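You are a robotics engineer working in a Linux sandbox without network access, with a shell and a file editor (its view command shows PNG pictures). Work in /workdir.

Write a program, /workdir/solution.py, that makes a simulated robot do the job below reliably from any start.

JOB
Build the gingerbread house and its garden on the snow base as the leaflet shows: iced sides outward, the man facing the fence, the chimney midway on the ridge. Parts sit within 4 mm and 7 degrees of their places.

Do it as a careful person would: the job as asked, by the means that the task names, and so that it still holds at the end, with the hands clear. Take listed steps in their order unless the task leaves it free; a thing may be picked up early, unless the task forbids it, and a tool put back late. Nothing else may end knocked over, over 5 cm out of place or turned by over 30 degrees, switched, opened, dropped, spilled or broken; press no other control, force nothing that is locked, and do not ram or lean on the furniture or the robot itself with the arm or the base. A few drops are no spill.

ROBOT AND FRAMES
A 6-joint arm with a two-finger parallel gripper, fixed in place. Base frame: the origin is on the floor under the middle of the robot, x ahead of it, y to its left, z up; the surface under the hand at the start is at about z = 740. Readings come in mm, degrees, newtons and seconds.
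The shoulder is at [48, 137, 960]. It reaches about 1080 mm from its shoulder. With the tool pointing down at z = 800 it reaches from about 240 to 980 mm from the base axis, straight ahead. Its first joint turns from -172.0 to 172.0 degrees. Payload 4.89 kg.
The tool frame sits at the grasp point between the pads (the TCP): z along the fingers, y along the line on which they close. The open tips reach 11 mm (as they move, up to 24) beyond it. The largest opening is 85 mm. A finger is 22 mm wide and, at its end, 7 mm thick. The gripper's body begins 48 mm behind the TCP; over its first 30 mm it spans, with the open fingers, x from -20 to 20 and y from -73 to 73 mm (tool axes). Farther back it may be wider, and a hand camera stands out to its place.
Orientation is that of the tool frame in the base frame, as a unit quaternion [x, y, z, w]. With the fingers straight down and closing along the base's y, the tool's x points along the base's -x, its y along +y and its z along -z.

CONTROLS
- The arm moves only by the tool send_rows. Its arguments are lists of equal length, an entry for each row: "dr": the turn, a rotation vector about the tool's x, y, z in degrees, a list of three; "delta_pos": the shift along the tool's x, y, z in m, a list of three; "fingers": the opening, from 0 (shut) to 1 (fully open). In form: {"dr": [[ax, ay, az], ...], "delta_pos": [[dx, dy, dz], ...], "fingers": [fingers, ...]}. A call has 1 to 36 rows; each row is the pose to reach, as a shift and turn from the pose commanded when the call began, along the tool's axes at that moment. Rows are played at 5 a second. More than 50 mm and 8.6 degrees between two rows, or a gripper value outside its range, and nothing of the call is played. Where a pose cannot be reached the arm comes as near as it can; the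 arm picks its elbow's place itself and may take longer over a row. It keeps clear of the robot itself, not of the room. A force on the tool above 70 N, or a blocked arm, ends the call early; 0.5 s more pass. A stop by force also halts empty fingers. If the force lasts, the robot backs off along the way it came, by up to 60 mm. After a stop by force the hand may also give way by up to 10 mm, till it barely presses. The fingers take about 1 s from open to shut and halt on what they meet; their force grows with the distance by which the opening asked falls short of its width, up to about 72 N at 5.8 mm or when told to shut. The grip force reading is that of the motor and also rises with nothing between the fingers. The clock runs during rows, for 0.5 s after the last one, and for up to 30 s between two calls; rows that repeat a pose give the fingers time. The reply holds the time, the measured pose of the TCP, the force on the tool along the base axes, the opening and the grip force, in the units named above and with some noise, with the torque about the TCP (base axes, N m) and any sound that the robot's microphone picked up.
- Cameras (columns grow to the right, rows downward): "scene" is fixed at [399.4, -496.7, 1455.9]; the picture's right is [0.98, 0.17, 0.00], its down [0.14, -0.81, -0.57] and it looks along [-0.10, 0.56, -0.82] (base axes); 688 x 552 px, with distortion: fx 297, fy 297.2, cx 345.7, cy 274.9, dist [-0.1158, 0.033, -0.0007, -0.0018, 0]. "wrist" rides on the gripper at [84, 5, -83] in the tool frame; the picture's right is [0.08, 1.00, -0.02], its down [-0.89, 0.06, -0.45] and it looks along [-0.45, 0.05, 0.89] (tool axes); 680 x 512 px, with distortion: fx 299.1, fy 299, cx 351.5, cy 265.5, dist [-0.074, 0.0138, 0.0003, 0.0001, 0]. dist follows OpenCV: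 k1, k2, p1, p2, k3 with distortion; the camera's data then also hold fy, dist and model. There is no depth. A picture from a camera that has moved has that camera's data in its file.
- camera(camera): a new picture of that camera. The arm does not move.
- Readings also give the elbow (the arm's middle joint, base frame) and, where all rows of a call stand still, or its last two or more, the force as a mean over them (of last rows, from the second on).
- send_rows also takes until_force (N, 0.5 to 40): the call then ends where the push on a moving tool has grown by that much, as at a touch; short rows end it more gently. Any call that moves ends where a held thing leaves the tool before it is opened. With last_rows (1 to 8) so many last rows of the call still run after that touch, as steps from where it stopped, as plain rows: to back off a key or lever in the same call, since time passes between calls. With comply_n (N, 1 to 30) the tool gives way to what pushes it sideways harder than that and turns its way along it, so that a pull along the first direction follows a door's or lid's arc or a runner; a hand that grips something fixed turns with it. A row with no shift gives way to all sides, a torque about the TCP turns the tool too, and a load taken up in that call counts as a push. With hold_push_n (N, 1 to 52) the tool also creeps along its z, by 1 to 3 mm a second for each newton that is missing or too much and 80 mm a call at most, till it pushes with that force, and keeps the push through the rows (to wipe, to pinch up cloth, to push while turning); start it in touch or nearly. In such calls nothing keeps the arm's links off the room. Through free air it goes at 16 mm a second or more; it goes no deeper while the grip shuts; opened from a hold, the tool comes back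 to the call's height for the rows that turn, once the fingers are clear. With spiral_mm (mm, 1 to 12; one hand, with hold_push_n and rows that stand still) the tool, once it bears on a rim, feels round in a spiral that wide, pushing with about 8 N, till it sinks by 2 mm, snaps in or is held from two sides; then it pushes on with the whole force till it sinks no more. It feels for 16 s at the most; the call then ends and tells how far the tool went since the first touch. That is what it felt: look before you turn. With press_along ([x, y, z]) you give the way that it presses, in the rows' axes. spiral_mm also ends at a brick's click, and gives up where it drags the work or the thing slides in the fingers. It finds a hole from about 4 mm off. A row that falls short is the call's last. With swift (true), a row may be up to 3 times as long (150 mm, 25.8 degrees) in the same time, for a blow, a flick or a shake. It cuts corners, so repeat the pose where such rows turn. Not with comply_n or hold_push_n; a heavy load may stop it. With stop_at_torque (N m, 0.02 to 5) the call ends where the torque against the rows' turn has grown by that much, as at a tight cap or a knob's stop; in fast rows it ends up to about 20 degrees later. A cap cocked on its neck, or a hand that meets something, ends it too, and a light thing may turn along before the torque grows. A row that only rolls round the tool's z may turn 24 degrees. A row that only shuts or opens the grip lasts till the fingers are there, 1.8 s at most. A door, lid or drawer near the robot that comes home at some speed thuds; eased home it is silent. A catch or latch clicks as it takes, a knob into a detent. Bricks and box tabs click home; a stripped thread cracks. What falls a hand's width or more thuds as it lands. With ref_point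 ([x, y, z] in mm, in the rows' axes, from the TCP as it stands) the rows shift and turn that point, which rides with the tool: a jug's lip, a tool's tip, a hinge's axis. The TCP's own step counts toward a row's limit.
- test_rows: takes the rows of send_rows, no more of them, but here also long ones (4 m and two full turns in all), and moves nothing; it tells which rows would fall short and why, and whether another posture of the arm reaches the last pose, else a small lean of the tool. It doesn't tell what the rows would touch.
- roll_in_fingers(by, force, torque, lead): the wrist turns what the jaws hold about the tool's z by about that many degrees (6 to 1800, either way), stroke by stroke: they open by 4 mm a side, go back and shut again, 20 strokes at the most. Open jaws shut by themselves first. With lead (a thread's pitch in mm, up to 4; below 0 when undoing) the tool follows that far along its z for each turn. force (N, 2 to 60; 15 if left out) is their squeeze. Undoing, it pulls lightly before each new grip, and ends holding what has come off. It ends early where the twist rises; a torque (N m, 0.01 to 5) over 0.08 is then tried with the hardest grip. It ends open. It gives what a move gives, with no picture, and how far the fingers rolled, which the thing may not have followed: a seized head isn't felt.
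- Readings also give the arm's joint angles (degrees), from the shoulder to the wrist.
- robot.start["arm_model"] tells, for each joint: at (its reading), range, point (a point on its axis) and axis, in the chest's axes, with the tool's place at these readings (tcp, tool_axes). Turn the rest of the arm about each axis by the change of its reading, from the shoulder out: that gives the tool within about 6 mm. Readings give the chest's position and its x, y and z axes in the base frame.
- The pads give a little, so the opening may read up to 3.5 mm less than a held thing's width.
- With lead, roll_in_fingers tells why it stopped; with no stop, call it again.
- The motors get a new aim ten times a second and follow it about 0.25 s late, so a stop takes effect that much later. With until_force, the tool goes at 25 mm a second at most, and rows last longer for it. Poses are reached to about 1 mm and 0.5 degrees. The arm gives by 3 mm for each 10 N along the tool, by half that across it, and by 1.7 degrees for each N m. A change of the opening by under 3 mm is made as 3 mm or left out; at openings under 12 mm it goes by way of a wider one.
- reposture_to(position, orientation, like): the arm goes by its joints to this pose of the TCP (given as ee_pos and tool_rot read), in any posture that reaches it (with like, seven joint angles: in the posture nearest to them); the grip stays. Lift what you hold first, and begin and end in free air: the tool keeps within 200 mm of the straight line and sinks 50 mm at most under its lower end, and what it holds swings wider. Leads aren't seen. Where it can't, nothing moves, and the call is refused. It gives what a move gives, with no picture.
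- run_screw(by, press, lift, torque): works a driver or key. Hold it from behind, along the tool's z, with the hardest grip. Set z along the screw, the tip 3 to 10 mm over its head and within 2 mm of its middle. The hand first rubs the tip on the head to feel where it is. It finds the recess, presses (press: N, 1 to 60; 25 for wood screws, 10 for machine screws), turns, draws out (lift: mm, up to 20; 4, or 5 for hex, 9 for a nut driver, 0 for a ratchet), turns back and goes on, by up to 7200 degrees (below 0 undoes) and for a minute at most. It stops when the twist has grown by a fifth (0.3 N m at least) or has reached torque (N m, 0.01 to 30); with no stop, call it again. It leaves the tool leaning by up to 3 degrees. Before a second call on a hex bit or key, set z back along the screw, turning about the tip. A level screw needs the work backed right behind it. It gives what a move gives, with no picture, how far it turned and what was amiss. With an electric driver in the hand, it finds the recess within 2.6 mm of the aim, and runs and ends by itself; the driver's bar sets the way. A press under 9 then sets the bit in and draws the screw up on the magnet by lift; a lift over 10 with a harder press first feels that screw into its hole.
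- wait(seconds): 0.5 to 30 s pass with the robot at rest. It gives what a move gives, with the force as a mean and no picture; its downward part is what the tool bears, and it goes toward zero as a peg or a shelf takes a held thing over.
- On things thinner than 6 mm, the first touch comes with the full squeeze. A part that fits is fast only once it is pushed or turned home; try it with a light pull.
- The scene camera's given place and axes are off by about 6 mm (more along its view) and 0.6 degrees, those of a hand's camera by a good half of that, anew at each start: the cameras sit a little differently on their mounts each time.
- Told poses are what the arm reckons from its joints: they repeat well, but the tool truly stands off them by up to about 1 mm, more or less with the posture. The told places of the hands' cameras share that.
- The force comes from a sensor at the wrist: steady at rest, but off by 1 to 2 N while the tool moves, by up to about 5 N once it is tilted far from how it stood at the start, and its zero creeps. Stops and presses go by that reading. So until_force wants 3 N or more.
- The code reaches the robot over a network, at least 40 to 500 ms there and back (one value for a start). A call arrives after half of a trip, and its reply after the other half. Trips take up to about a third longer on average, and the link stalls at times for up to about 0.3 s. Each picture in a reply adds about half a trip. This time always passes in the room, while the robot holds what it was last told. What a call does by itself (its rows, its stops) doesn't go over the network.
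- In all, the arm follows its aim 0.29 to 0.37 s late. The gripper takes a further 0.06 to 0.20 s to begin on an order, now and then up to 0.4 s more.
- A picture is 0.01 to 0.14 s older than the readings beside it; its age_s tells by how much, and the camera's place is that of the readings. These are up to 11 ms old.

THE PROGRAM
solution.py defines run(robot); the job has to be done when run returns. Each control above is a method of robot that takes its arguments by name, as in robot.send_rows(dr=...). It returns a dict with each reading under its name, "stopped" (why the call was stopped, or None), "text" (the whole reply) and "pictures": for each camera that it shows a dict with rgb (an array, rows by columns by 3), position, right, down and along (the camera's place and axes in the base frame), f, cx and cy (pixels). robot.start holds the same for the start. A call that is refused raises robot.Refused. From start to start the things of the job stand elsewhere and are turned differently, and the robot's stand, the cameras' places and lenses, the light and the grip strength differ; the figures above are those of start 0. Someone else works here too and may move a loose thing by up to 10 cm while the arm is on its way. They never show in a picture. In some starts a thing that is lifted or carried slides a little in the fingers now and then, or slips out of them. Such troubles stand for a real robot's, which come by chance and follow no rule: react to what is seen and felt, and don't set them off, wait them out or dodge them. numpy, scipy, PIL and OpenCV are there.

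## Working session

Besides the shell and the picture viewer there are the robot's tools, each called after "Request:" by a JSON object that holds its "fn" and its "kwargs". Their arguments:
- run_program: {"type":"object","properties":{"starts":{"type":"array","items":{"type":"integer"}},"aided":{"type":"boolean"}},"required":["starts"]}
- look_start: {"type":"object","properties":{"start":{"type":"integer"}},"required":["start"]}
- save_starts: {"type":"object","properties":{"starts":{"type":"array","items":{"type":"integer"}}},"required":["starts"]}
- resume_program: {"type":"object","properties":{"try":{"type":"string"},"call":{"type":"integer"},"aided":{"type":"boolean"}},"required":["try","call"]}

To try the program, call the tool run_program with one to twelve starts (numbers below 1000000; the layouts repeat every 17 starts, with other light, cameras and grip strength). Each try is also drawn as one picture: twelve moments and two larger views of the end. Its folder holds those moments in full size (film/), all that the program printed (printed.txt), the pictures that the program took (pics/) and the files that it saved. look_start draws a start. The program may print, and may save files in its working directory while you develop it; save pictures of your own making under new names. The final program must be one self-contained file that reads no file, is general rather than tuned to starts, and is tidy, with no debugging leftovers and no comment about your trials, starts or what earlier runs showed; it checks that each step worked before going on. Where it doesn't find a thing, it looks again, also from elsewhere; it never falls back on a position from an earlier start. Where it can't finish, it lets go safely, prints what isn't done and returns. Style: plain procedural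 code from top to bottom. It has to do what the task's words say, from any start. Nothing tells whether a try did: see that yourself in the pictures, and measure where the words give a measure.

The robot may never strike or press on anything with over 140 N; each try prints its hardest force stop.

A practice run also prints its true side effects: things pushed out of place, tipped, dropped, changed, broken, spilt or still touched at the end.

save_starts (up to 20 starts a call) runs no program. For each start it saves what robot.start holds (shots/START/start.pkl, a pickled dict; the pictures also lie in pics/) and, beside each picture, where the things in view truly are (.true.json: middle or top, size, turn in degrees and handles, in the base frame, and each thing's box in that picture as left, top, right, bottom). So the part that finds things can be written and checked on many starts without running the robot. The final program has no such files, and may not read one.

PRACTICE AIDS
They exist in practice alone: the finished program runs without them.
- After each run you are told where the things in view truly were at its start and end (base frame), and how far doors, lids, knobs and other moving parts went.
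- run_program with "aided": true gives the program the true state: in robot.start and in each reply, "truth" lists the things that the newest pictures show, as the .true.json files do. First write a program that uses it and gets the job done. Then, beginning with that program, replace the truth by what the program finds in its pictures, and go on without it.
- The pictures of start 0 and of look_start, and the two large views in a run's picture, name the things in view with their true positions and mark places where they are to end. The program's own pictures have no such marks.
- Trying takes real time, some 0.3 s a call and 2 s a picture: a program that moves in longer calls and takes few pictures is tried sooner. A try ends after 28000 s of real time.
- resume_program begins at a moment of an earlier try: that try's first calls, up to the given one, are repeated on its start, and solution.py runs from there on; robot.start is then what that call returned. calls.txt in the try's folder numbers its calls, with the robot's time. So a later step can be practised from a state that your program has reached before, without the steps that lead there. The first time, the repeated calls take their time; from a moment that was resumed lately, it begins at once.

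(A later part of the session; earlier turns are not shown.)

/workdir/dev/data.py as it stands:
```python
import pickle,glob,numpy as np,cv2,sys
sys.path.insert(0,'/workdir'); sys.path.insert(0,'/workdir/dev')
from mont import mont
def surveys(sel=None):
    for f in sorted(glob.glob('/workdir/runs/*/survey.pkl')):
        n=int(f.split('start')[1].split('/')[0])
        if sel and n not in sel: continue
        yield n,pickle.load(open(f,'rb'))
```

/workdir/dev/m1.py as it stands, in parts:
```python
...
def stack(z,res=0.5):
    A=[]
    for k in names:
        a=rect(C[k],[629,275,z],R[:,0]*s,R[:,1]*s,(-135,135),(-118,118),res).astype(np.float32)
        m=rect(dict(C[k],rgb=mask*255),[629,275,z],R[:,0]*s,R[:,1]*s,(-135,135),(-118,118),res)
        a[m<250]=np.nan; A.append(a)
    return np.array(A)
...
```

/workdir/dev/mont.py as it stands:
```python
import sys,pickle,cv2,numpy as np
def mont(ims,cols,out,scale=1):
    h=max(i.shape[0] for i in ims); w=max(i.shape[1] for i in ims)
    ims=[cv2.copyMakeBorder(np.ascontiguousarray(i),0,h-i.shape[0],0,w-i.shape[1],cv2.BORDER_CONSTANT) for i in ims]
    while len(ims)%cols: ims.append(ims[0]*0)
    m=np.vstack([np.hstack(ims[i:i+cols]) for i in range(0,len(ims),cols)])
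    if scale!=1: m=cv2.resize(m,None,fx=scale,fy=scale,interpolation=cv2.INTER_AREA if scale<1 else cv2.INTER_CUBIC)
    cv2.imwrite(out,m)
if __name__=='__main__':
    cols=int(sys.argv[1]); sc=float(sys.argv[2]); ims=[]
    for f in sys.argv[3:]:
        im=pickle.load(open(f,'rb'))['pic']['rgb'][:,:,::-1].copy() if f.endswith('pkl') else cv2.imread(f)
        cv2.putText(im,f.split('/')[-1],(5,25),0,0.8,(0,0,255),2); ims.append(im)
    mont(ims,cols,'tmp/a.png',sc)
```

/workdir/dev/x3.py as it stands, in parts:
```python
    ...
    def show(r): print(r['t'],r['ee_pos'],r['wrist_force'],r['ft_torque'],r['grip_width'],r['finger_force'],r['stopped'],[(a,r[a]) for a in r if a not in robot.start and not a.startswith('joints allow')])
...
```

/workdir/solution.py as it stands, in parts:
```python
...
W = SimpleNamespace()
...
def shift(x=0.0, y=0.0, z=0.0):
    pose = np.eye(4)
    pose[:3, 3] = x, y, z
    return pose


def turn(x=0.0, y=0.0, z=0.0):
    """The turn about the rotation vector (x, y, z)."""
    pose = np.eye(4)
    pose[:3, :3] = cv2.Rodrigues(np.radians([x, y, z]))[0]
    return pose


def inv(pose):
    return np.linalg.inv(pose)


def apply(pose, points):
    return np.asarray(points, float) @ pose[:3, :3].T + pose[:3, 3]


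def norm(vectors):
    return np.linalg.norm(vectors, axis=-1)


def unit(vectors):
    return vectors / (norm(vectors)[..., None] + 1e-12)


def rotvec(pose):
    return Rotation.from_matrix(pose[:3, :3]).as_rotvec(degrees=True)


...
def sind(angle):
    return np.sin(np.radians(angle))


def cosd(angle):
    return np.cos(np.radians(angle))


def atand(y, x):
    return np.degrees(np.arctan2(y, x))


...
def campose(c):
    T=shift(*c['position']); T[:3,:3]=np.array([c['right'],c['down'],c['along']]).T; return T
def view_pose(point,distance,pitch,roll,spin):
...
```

View /workdir/tmp/a.png

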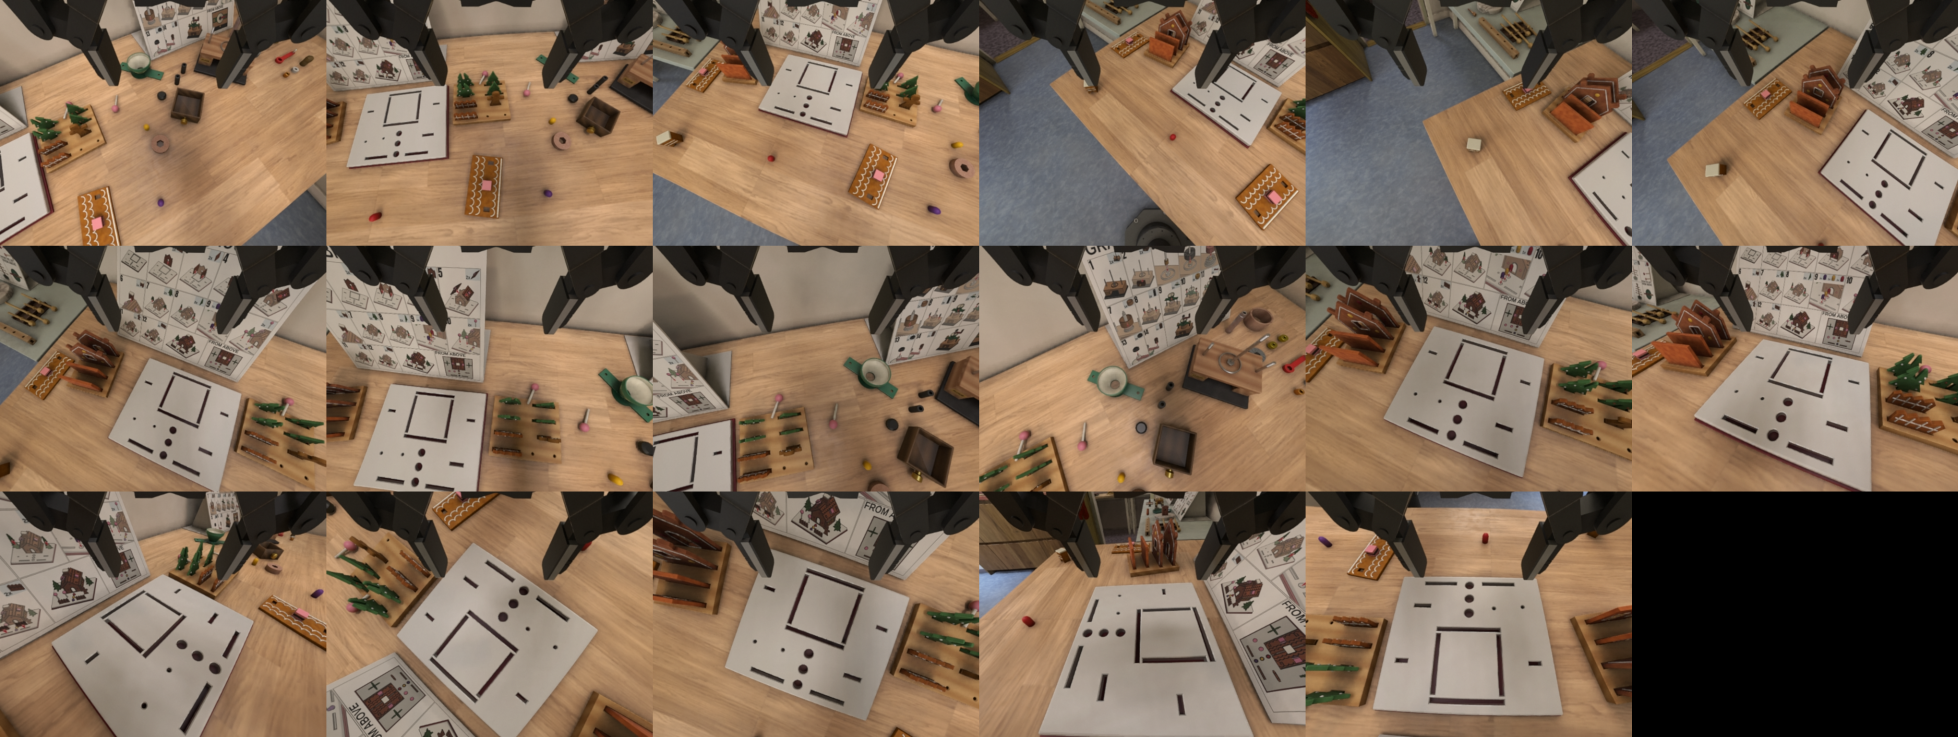

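```bash
cd /workdir && cat > dev/p2_shapes.py <<'EOF'


# ---------------------------------------------------------------- solids

UPRIGHT = turn(x=90)
SIDEWAYS = turn(z=90) @ turn(x=90)


def box(width, depth, x=0.0, y=0.0):
    return np.array([(-1, -1), (1, -1), (1, 1), (-1, 1)]) * (width / 2, depth / 2) + (x, y)


def arc(radius, x=0.0, y=0.0, start=0.0, end=342.0, count=20):
    angles = np.linspace(start, end, count)
    return np.c_[x + radius * cosd(angles), y + radius * sind(angles)]


def mirrored(*half):
    """A whole outline from its right half, given from bottom to top."""
    return np.array([*half, *[(-x, y) for x, y in half[::-1] if x > 1e-6]], float)


def solid(outline, holes, colour, frame):
    """What prisms and turned solids share: a map of the distance from their outline."""
    step = max(0.4, np.ptp(outline, axis=0).max() / 350)
    corner = outline.min(0) - 3
    inside = np.zeros(((np.ptp(outline, axis=0) + 6) / step).astype(int)[::-1] + 1, np.uint8)
    for ring, value in [(outline, 1), *[(hole, 0) for hole in holes]]:
        cv2.fillPoly(inside, [np.round((ring - corner) / step).astype(np.int32)], value)
    depth = np.maximum(ndimage.distance_transform_edt(inside) - 1, 0)
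    field = (ndimage.distance_transform_edt(1 - inside) - depth) * step
    return SimpleNamespace(field=field, corner=corner, step=step, colour=colour,
                           frame=frame, unframe=inv(frame))


def prism(outline, low, high, colour=None, holes=(), frame=np.eye(4), scale=1.0):
    """An anticlockwise outline drawn out along z.

    Each sample of its edges holds a point, a direction and the normals of the two faces.
    """
    outline, low, high = np.array(outline) * scale, low * scale, high * scale
    holes = [np.array(hole)[::-1] * scale for hole in holes]
    piece = solid(outline, holes, colour, frame)
    spacing = max(1.5, np.ptp(outline, axis=0).max() / 80)
    up, edges = np.array([0.0, 0.0, 1.0]), []

    def add_edge(start, end, face, other_face):
        count = max(1, round(norm(end - start) / spacing))
        for part in (np.arange(count) + 0.5) / count:
            edges.append([start + (end - start) * part, unit(end - start), face, other_face])

    for ring in [outline, *holes]:
        ring = np.c_[ring, np.zeros(len(ring))]
        outward = unit(np.cross(np.roll(ring, -1, axis=0) - ring, up))
        for k, point in enumerate(ring):
            add_edge(ring[k - 1] + high * up, point + high * up, outward[k - 1], up)
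            add_edge(ring[k - 1] + low * up, point + low * up, outward[k - 1], -up)
            if np.cross(outward[k - 1], outward[k]) @ up > 0:
                add_edge(point + low * up, point + high * up, outward[k - 1], outward[k])
    piece.edges = np.array(edges) @ frame[:3, :3].T
    piece.edges[:, 0] += frame[:3, 3]
    cells = np.argwhere(piece.field < max(-2.5, 0.6 * piece.field.min()))
    cells = cells[np.random.default_rng(0).choice(len(cells), 40)]
    spots = cells[:, ::-1] * piece.step + piece.corner
    piece.skin = apply(frame, np.c_[spots, np.tile([low, high], 20)])
    piece.bounds = np.array([[*outline.min(0), low], [*outline.max(0), high]])
    piece.turned = False
    return piece


def lathe(profile, colour=None, scale=1.0):
    """A profile of (radius, z), from bottom to top, turned about z."""
    profile = np.array(profile) * scale
    piece = solid(mirrored(*profile), [], colour, np.eye(4))
    meridian = []
    for start, end in zip(profile, profile[1:]):
        count = max(1, round(norm(end - start) / 1.5))
        across, up = unit(end - start)
        for part in (np.arange(count) + 0.5) / count:
            radius, z = start + (end - start) * part
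            meridian.append([(radius, 0, z), (0, 1, 0), (up, 0, -across), (up, 0, -across)])
    piece.edges = np.concatenate([np.array(meridian) @ turn(z=angle)[:3, :3].T
                                  for angle in range(0, 360, 8)])
    radius, low, high = profile[:, 0].max(), profile[0, 1], profile[-1, 1]
    piece.skin = np.linspace((0, 0, low + radius / 2), (0, 0, high - radius / 2), 12)
    piece.bounds = np.array([[-radius, -radius, low], [radius, radius, high]])
    piece.turned = True
    return piece


def piece_distance(piece, points):
    """The signed distance of points, given in the piece's own frame, from its surface."""
    flat = points[..., :2]
    if piece.turned:
        flat = np.stack([norm(flat), points[..., 2]], axis=-1)
    cells = (flat - piece.corner) / piece.step
    kept = np.clip(cells, 0, np.array(piece.field.shape[::-1]) - 1)
    index = np.round(kept).astype(int)
    distance = piece.field[index[..., 1], index[..., 0]] + norm(cells - kept) * piece.step
    if piece.turned:
        return distance
    beyond = np.maximum(piece.bounds[0, 2] - points[..., 2], points[..., 2] - piece.bounds[1, 2])
    return np.where((distance > 0) & (beyond > 0),
                    np.hypot(distance, beyond), np.maximum(distance, beyond))


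def distance_to(thing, points):
    local = apply(inv(thing.pose), points)
    return np.min([piece_distance(piece, apply(piece.unframe, local))
                   for piece in thing.shape], axis=0)


def hidden_by(thing, points, eye, margin):
    """Which points the thing, grown by margin, hides from the eye."""
    hidden = np.zeros(len(points), bool)
    for piece in thing.shape:
        unplace = piece.unframe @ inv(thing.pose)
        start = apply(unplace, points)
        way = apply(unplace, eye) - start + 1e-9
        crossings = (piece.bounds[:, None] + [[[-margin]], [[margin]]] - start) / way
        enter = np.maximum(crossings.min(0).max(1), 0)
        leave = np.minimum(crossings.max(0).min(1), 1)
        near = np.flatnonzero((enter < leave) & ~hidden)
        if len(near):
            parts = np.linspace(enter[near], leave[near], 14)[..., None]
            hidden[near] = piece_distance(piece, start[near] + parts * way[near]).min(0) < margin
    return hidden


# ---------------------------------------------------------------- the hand's shape

def tip_reach(width):
    """How far the fingertips stand beyond the tool's point at this opening."""
    return float(np.interp(width, [10, 20, 40, 60, 85], [24.7, 24.5, 22.9, 19.4, 11.3]))


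@lru_cache(maxsize=None)
def hand_shape(width):
    y, z = width / 2, tip_reach(width)
    knuckle = np.array([min(63 + width / 7, 71), -65 - width * 0.29])
    pad = [(y, z), (y, z - 38), (y + 13.5, z - 42), (y + 13.5, z - 8), (y + 7, z - 7), (y + 7, z)]
    joint = [(y + 2, z - 38), (y + 2, z - 58), (y + 31, z - 58), (y + 29, z - 46), (y + 13, z - 40)]
    links = [(y + 2, z - 48), (6, -55), (20, -100), (42, -100), knuckle - (3, 12),
             knuckle + (1, 2), (y + 31, z - 52)]
    camera = [(37, -118), (37, -127), (73, -121), (101, -109), (91, -86), (63, -97)]
    pieces = [prism(outline, -half, half, frame=turn(z=side) @ SIDEWAYS)
              for side in (0, 180) for outline, half in ((pad, 11), (joint, 14), (links, 19.5))]
    return pieces + [
        prism(mirrored((43, -110), (43, -85), (18, -49)), -20, 20, frame=SIDEWAYS),
        prism(arc(39, end=330, count=12), -200, -103),
        prism(box(22, 38, -46), -125, -86),
        prism(camera, -20, 20, frame=UPRIGHT)]


@lru_cache(maxsize=None)
def hand_points(width):
    """Points on the hand's edges, close together at the fingers."""
    points = np.concatenate([piece.edges[:, 0] for piece in hand_shape(width)])
    spacing = np.where(points[:, 2:] > 5, 3.0, 7.0)
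    return points[np.unique(np.c_[np.round(points / spacing), spacing], axis=0, return_index=True)[1]]


# ---------------------------------------------------------------- the kit

SLOPE = 40.0
APEX = 72 + 55 * sind(SLOPE) / cosd(SLOPE)
BASE_TOP, BASE_FLOOR, RACK_TOP, RACK_FLOOR = 17.0, 6.0, 14.0, 4.0
HOUSE_Y = 48.0
RACK_ROWS = (-57.0, -19.0, 19.0, 57.0)
GUMDROP_HOLES = ((0, -38), (0, -68), (0, -98))
POP_HOLES = ((-46, -48), (-100, -52))
POP_STICK = 55.0


def on_slope(down, out):
    """A gable's point, so far down from the apex and so far out from the slope."""
    return down * cosd(SLOPE) + out * sind(SLOPE), APEX - down * sind(SLOPE) + out * cosd(SLOPE)


def kit_shapes(scale):
    """The shapes of all things. Flat parts stand in their xz plane, with the icing toward -y."""
    def slab(outline, low, high, colour, holes=()):
        return prism(outline, low, high, colour, holes, scale=scale)

    def flat(outline, thickness, colour, holes=()):
        return [prism(outline, -thickness / 2, thickness / 2, colour, holes, UPRIGHT, scale)]

    slots = [box(111, 8, 0, HOUSE_Y + 55), box(111, 8, 0, HOUSE_Y - 55), box(33, 8, 88, -52)]
    for side in (-1, 1):
        slots += [box(8, 95, 51.5 * side, HOUSE_Y), box(21, 7, 108 * side, HOUSE_Y),
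                  box(65, 8, 58 * side, -102)]
    slots += [arc(8.8, *hole) for hole in GUMDROP_HOLES]
    slots += [arc(3.5, *hole, end=324, count=10) for hole in POP_HOLES]
    peg = [on_slope(*p) for p in ((58, 0), (58, 10), (55.5, 13), (47.5, 13), (45, 10), (45, 0))]
    gable = mirrored((55, 0), (55, 72), *peg, (0, APEX))
    door = mirrored((12.5, 13), *arc(12.5, 0, 40, 0, 90, 5))
    fence = mirrored((32, 0), (32, 35), (24, 44), (16, 35), (8, 44), (0, 35))
    lower_tree = mirrored((10, 0), (10, 20), (28.5, 20), (15, 40), (22.5, 40), (12.4, 57.5),
                          (16.3, 57.5), (6.5, 72), (5.5, 72), (3.5, 68), (3.5, 47.5))
    upper_tree = mirrored((3.5, 30), (3.5, 0), (28.5, 0), (17, 22.3), (22.5, 22.3),
                          (12.8, 40), (16, 40), (0, 70))
    man = mirrored((0, 21), (3, 0), (16, 0), (15, 12), (10.5, 26), (9.7, 40.3),
                   *arc(5.2, 19, 45.5, -90, 90, 5), (7, 51), *arc(10, 0, 64, -60, 90, 8))
    return {
        "base": [slab(box(277, 237), 6, BASE_TOP, "white", slots),
                 slab(box(288, 248), 0, 6, None)],
        "wall rack": [slab(box(130, 152), 0, RACK_TOP, None)],
        "figure rack": [slab(box(180, 152), 0, RACK_TOP, None)],
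        "gable": flat(gable, 7, "brown"),
        "window gable": flat(gable, 7, "brown", [box(24, 24, 0, 58)]),
        "door gable": flat(gable, 7, "brown", [door]),
        "side wall": flat(box(94, 70, 0, 35), 7, "brown"),
        "fence": flat(fence, 7, "brown"),
        "man": flat(man, 7, "brown"),
        "lower tree": flat(lower_tree, 6, "green"),
        "upper tree": flat(upper_tree, 6, "green"),
        "roof": [slab(box(144, 83), 0, 7, "brown", [box(10, 15, x, -10) for x in (-55, 55)]),
                 slab(box(22, 22, 0, -4), 7, 22, "pink"),
                 slab(box(138, 3, 0, -37), 7, 8.5, "white")],
        "chimney": [*flat(mirrored((0, 11), (13, 0), (15, 0), (15, 38)), 24, "brown"),
                    slab(box(32, 26), 38, 42, "white")],
        "pop": [lathe(arc(11, 0, POP_STICK, -90, 90, 23), "pink", scale),
                lathe([(0, 0), *arc(1, 2, 1, -90, 0, 4), (3, POP_STICK - 11)], "white", scale)],
        **{colour + " gumdrop": [lathe([(0, 0), *arc(1, 7, 1, -90, 0, 10), *arc(8, 0, 17, 0, 90, 12)],
                                       colour, scale)] for colour in ("red", "yellow", "purple")},
    }
EOF
cat > dev/p3_vision.py <<'EOF'


# ---------------------------------------------------------------- pictures

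def new_thing(kind, pose, shape=None):
    return SimpleNamespace(kind=kind, pose=pose, shape=shape or W.shapes[kind])


def as_picture(data, hand=None):
    """A camera's data in the form used here; hand is the hand as it stood, for its own camera."""
    told = shift(*data["position"])
    axes = np.array([data["right"], data["down"], data["along"]]).T
    told[:3, :3] = Rotation.from_matrix(axes).as_matrix()
    return SimpleNamespace(
        told=told, hand=hand, cache={},
        rgb=cv2.GaussianBlur(np.asarray(data["rgb"], np.float32), (0, 0), 0.7),
        focal=np.array([data["f"], data.get("fy", data["f"])]),
        centre=np.array([data["cx"], data["cy"]]),
        dist=np.array(data.get("dist", np.zeros(5)), float))


def camera_of(picture):
    return picture.told @ W.mount_error if picture.hand else picture.told


def project(picture, points, camera=None):
    """The pixels of points; those that the lens can't see lie far outside the picture."""
    local = apply(inv(camera_of(picture) if camera is None else camera), points)
    depth = np.maximum(local[..., 2], 1e-3)
    x, y = local[..., 0] / depth, local[..., 1] / depth
    k1, k2, p1, p2, k3 = picture.dist
    rr = np.minimum(x * x + y * y, 4.0)
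    gain = 1 + rr * (k1 + rr * (k2 + rr * k3))
    bent = np.stack([x * gain + 2 * p1 * x * y + p2 * (rr + 2 * x * x),
                     y * gain + 2 * p2 * x * y + p1 * (rr + 2 * y * y)], axis=-1)
    return np.where(rr[..., None] < 4.0, bent * picture.focal + picture.centre, -999.0)


def sample(image, pixels):
    """The image's values at pixels, for an array of pixels of any shape."""
    flat = pixels.reshape(-1, 2).astype(np.float32)
    grid = np.pad(flat, ((0, 512 - len(flat) % 512), (0, 0))).reshape(-1, 512, 2)
    values = cv2.remap(image, grid, None, cv2.INTER_LINEAR, borderMode=cv2.BORDER_REPLICATE)
    values = values.reshape(-1, *image.shape[2:])[:len(flat)]
    return values.reshape(pixels.shape[:-1] + image.shape[2:])


def in_frame(picture, pixels, border=5):
    size = np.array(picture.rgb.shape[1::-1])
    return ((pixels > border) & (pixels < size - 1 - border)).all(axis=-1)


def in_sight(picture, points, owner=None, others=()):
    """Which points the picture shows, past their owner, the other things and the hand."""
    seen = in_frame(picture, project(picture, points))
    eye = camera_of(picture)[:3, 3]
    screens = [(thing, 0.8) for thing in others if thing is not owner]
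    screens += [(thing, margin) for thing, margin in ((owner, -0.4), (picture.hand, 1.5)) if thing]
    for thing, margin in screens:
        if seen.any():
            seen[seen] = ~hidden_by(thing, points[seen], eye, margin)
    return seen


def visible_edges(picture, things, others=()):
    """Points, directions and weights of the edges of things that the picture should show."""
    eye, found = camera_of(picture)[:3, 3], []
    for thing in things:
        rows = []
        for piece in thing.shape:
            points, along, face, other_face = np.moveaxis(piece.edges @ thing.pose[:3, :3].T, 1, 0)
            points = points + thing.pose[:3, 3]
            view = unit(eye - points)
            facing = np.sort([(face * view).sum(1), (other_face * view).sum(1)], axis=0)
            if piece.turned:
                keep, weight = abs(facing[0]) < 0.07, np.ones(len(points))
                along = unit(np.cross(face, view))
            else:
                keep = (facing[1] > 0.04) & (abs((along * view).sum(1)) < 0.985)
                weight = np.where(facing[0] < 0.04, 1.0, 0.25) * norm(np.cross(along, view))
            rows.append(np.c_[points, along, weight][keep])
        rows = np.concatenate(rows)
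        found.append(rows[in_sight(picture, rows[:, :3], thing, [*things, *others])])
    found = np.concatenate(found)
    return found[:, :3], found[:, 3:6], found[:, 6]


def edge_normals(picture, points, along):
    direction = unit(project(picture, points + 0.5 * along) - project(picture, points))
    return direction[:, ::-1] * (1, -1)


# ---------------------------------------------------------------- fitting edges

FAINT = 0.03


def nearest_edges(picture, pixels, normals, radius):
    """For each pixel, the offset along its normal to the likeliest edge, and that edge's clarity."""
    steps = np.arange(-int(radius) - 3, int(radius) + 4)
    sideways = normals[:, ::-1] * (1, -1)
    grid = (pixels[:, None, None] + steps[:, None, None] * normals[:, None, None]
            + np.array([[-1.3], [0], [1.3]]) * sideways[:, None, None])
    profile = sample(picture.rgb, grid).mean(axis=2)
    slope = norm(profile[:, 2:] - profile[:, :-2]) / 2
    before, peak, after = slope[:, :-2], slope[:, 1:-1], slope[:, 2:]
    offsets = steps[2:-2] + np.clip(0.5 * (before - after) / (before - 2 * peak + after - 1e-6), -1, 1)
    contrast = peak / (norm(profile[:, 2:-2]) + 35) * ((peak >= before) & (peak > after))
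    best = np.argmax(np.sqrt(contrast) * np.exp(-(offsets / radius) ** 2), axis=1)
    offsets, contrast = offsets[np.arange(len(best)), best], contrast[np.arange(len(best)), best]
    return offsets, contrast ** 2 / (contrast ** 2 + FAINT ** 2)


def fit_edges(pictures, edges, pixels_for, values, spread, radii):
    """Adjust values till pixels_for(picture, points, values) lie on edges in the pictures.

    spread tells how far from zero each value is likely to be, and radii how far to look for
    edges in each round. Returns the values and the share of the edges that were found.
    """
    free = np.flatnonzero(spread)
    prior = np.diag(1 / np.array(spread, float)[free] ** 2)
    nudges = np.eye(len(values))[free] * 0.01
    normals = [edge_normals(picture, points, along) for picture, (points, along, _) in zip(pictures, edges)]
    weights = np.concatenate([weight for _, _, weight in edges])
    values, share = np.array(values, float), 0.0
    for radius in radii if weights.sum() > 3 else ():
        slopes, found = [], []
        for picture, (points, _, _), normal in zip(pictures, edges, normals):
            pixels = pixels_for(picture, points, values)
            slopes.append([((pixels_for(picture, points, values + nudge) - pixels) * normal).sum(1) * 100
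                           for nudge in nudges])
            found.append(nearest_edges(picture, pixels, normal, radius))
        slopes = np.concatenate(slopes, axis=1).T
        offsets, clarity = np.concatenate(found, axis=1)
        step = np.zeros(len(free))
        for tolerance in (radius, radius / 2, radius / 3, radius / 3):
            trust = weights * clarity / (1 + ((offsets - slopes @ step) / tolerance) ** 2) ** 2
            weighted = slopes.T * trust / max(1.0, radius / 2) ** 2
            step = np.linalg.solve(weighted @ slopes + prior, weighted @ offsets - prior @ values[free])
        values[free] += step
        share = np.average(clarity * np.exp(-((offsets - slopes @ step) / 1.3) ** 2), weights=weights)
    return values, share


def nudged(frame, values):
    """The move that shifts and turns things by six values, taken in the given frame."""
    return frame @ shift(*values[:3]) @ turn(*values[3:6]) @ inv(frame)


def moved(things, move):
    return [new_thing(thing.kind, move @ thing.pose, thing.shape) for thing in things]


def refine(things, pictures, spread, others=(), frame=None, radius=5.0):
    """The small common move that makes things fit the pictures, and how well they then fit."""
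    frame = things[0].pose if frame is None else frame
    values = np.zeros(6)
    for radii in ((radius, radius * 0.6), (max(2.0, radius * 0.4), 2.0, 1.5)):
        move = nudged(frame, values)
        edges = [visible_edges(picture, moved(things, move), others) for picture in pictures]

        def pixels_for(picture, points, trial):
            return project(picture, apply(nudged(frame, trial) @ inv(move), points))

        values, share = fit_edges(pictures, edges, pixels_for, values, spread, radii)
    return nudged(frame, values), share


def edge_maps(picture, blur):
    """For each of eight directions, how clear an edge with that normal runs near each pixel."""
    if ("edges", blur) not in picture.cache:
        dx, dy = (cv2.Sobel(picture.rgb, cv2.CV_32F, *order) / 8 for order in ((1, 0), (0, 1)))
        level = (norm(picture.rgb) + 35) ** 2
        even, odd = (dx * dx - dy * dy).sum(2) / level, (2 * dx * dy).sum(2) / level
        scale = np.hypot(even, odd) + (1.3 * FAINT) ** 2
        disc = cv2.getStructuringElement(cv2.MORPH_ELLIPSE, (2 * blur - 1,) * 2)
        maps = []
        for angle in range(0, 360, 45):
            agree = np.maximum((even * float(cosd(angle)) + odd * float(sind(angle))) / scale, 0)
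            maps.append(cv2.GaussianBlur(cv2.dilate(agree ** 2, disc), (0, 0), 0.6 * blur))
        maps = np.array(maps) - 0.5 * np.roll(maps, 4, axis=0)
        picture.cache["edges", blur] = (maps * 120).astype(np.int8)
    return picture.cache["edges", blur]


def search(things, pictures, moves, shifts, others=(), blur=3):
    """Try each move of the things with each shift; for each move, its best score and whole move."""
    results = []
    for move in moves:
        total, weight_sum = np.zeros(len(shifts)), 10.0
        for picture in pictures:
            points, along, weight = visible_edges(picture, moved(things, move), others)
            some = slice(None, None, len(points) // 150 + 1)
            points, along, weight = points[some], along[some], weight[some]
            normals = edge_normals(picture, points, along)
            bins = np.round(atand(normals[:, 1], normals[:, 0]) / 22.5).astype(int) % 8
            pixels = project(picture, points + shifts[:, None])
            inside = in_frame(picture, pixels, 0)
            pixels = np.round(pixels * inside[..., None]).astype(int)
            total += (edge_maps(picture, blur)[bins, pixels[..., 1], pixels[..., 0]] * inside) @ weight
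            weight_sum += weight.sum()
        results.append((total.max() / weight_sum / 120, shift(*shifts[total.argmax()]) @ move))
    return sorted(results, key=lambda result: -result[0])


def disc_of_shifts(radius, step, axes=np.eye(3)[:2]):
    ticks = np.arange(-(radius // step), radius // step + 1) * step
    grid = np.array(list(product(ticks, ticks)))
    return grid[norm(grid) <= radius + step / 2] @ axes
EOF
cat > dev/build.sh <<'EOF'
#!/bin/bash
cd /workdir && cat dev/p[0-9]*.py > dev/prog.py && cat dev/prog.py "$@" > solution.py
EOF
chmod +x dev/build.sh; dev/build.sh; cat >> dev/data.py <<'EOF'
from prog import *
def pics_of(d,tag=None):
    return [as_picture(v['pic'],new_thing('hand',v['tool'],hand_shape(85)[:-1])) for v in d['views'] if tag in (None,v['tag'])]
def overlay(p,things,others=(),zoom=1,crop=None,col=(0,255,0)):
    im=cv2.resize(np.clip(p.rgb,0,255).astype(np.uint8)[:,:,::-1],None,fx=zoom,fy=zoom,interpolation=cv2.INTER_CUBIC)
    P,A,w=visible_edges(p,things,others); uv=(project(p,P)+.5)*zoom-.5
    for (u,v),ww in zip(uv,w): cv2.circle(im,(int(round(u)),int(round(v))),0 if zoom<2 else 1,col if ww>.26 else (255,200,0),-1)
    if crop:
        c=(uv.min(0)+uv.max(0))/2 if len(uv) else np.array([340,256])*zoom
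        im=cv2.getRectSubPix(im,(crop,crop),(float(int(c[0])+.5),float(int(c[1])+.5)))
    return im
EOF
cat > dev/t1.py <<'EOF'
from data import *
import time
out={}
nom=kit_shapes(1.0)
for n,d in surveys():
    t=d['start']['truth'][0]; st=(t['size'][0]+t['size'][1])/536
    W.mount_error=np.eye(4); W.shapes=nom; s=round(st*50)/50
    P=pics_of(d); t0=time.time()
    pose=shift(*t['centre'][:2],t['foot_top_z'][0])@turn(z=t['yaw'])
    for radii in ((10,8,6,5,4),(3,2,2,1.5)):
        W.shapes=kit_shapes(s); base=new_thing('base',pose)
        E=[visible_edges(p,[base]) for p in P]
        def pf(p,pts,v):
            return project(p,apply(nudged(pose,v)@pose,apply(inv(pose),pts)*(1+v[6]/100)),camera_of(p)@shift(*v[7:10])@turn(*v[10:]))
        v,share=fit_edges(P,E,pf,np.zeros(13),[20,20,20,0.1,0.1,5,5,5,5,5,1,1,1],radii)
        pose=nudged(pose,v)@pose; s*=1+v[6]/100; W.mount_error=W.mount_error@shift(*v[7:10])@turn(*v[10:])
    print(n,round(share,2),np.round(pose[:3,3]-[*t['centre'][:2],(t['foot_top_z'][0]+t['foot_top_z'][1]+t['centre'][2])/3-9*st],1),round(atand(pose[1,0],pose[0,0])-t['yaw'],1),np.round(pose[:2,2]*57.3,2),round(s/st,4),np.round(W.mount_error[:3,3],1),np.round(rotvec(W.mount_error),2),round(time.time()-t0,1))
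    out[n]=(pose,s,W.mount_error)
pickle.dump(out,open('/workdir/tmp/cal.pkl','wb'))
EOF
python3 dev/t1.py
```

```text
102 0.75 [ 0.4 -0.3  0.9] 0.0 [-0.04  0.05] 1.0033 [ 1.4 -0.9 -0.9] [-0.18  0.48 -0.23] 1.0
103 0.76 [-0.8  0.3  0.1] -0.4 [ 0.08 -0.01] 1.0032 [1.2 1.  1.1] [-0.21 -0.34 -0.04] 1.0
104 0.78 [-0.3  0.1  0.6] 0.2 [0.06 0.05] 1.0037 [-4.   2.4 -5.8] [ 0.23 -0.14 -0.44] 1.0
105 0.73 [ 0.6 -0.4  1.9] 0.1 [-0.04  0.06] 1.0026 [ 0.9  1.  -9.1] [-0.23 -0.06 -0.11] 1.0
106 0.75 [-0.1 -0.   0.8] -0.2 [0.14 0.01] 1.003 [ 1.  3. -9.] [-0.21 -0.35 -0.  ] 1.0
107 0.74 [ 0.1 -0.6  0.6] -0.0 [-0.01  0.07] 1.0023 [ 0.2 -0.5  0.4] [-0.09 -0.01 -0.07] 1.1
108 0.74 [ 0.2  0.3 -0.1] -0.5 [-0.07 -0.1 ] 1.0034 [-1.9  1.4 -5.1] [-0.39 -0.11 -0.34] 1.0
109 0.71 [-0.1  0.6  0.8] 0.0 [ 0.   -0.04] 1.0034 [ -0.5   0.5 -11.5] [-0.07 -0.11 -0.03] 1.0
110 0.73 [ 0.5 -0.2  0.1] 0.4 [-0.05 -0.  ] 1.0011 [ 2.2  2.6 -2.9] [0.4  0.14 0.26] 1.0
111 0.74 [-1.  -0.4 -0.2] 0.3 [ 0.12 -0.02] 1.0026 [-0.5  2.8 -4.2] [ 0.09 -0.55  0.21] 1.1
112 0.77 [ 0.1 -0.3 -0.1] -0.3 [-0.11  0.08] 1.0015 [ 1.9  2.  -6. ] [0.32 0.15 0.17] 0.9
113 0.72 [-0.5  0.7 -0.1] -0.3 [ 0.05 -0.03] 1.0024 [1.4 0.2 3. ] [-0.17  0.1  -0.06] 1.0
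114 0.77 [-0.2  0.1  0.2] -0.0 [0.05 0.05] 1.0002 [-0.3  0.8 -6.6] [-0.47  0.13 -0.13] 1.0
115 0.76 [ 0.1 -0.1  0.7] -0.4 [ 0.09 -0.06] 1.0022 [-3.   0.7 -2.7] [-0.11 -0.23 -0.02] 1.1
116 0.74 [ 0.4 -0.4  0.8] 0.2 [0.02 0.07] 1.005 [-1.4 -0.9 -1.5] [-0.37 -0.15 -0.15] 1.0
117 0.76 [-0.5 -0.1  0.2] -0.3 [-0.03  0.02] 1.0017 [ 2.9 -3.5 -2. ] [-0.33 -0.03  0.43] 1.0
118 0.74 [ 0.2  0.2 -0.3] -0.0 [-0.07 -0.  ] 1.0027 [3.7 0.7 2. ] [-0.17 -0.02  0.25] 1.1
3 0.77 [-0.1 -0.3  0.1] 0.1 [0.03 0.1 ] 1.0009 [-1.   1.2  0.7] [-0.45  0.15  0.11] 1.0
```

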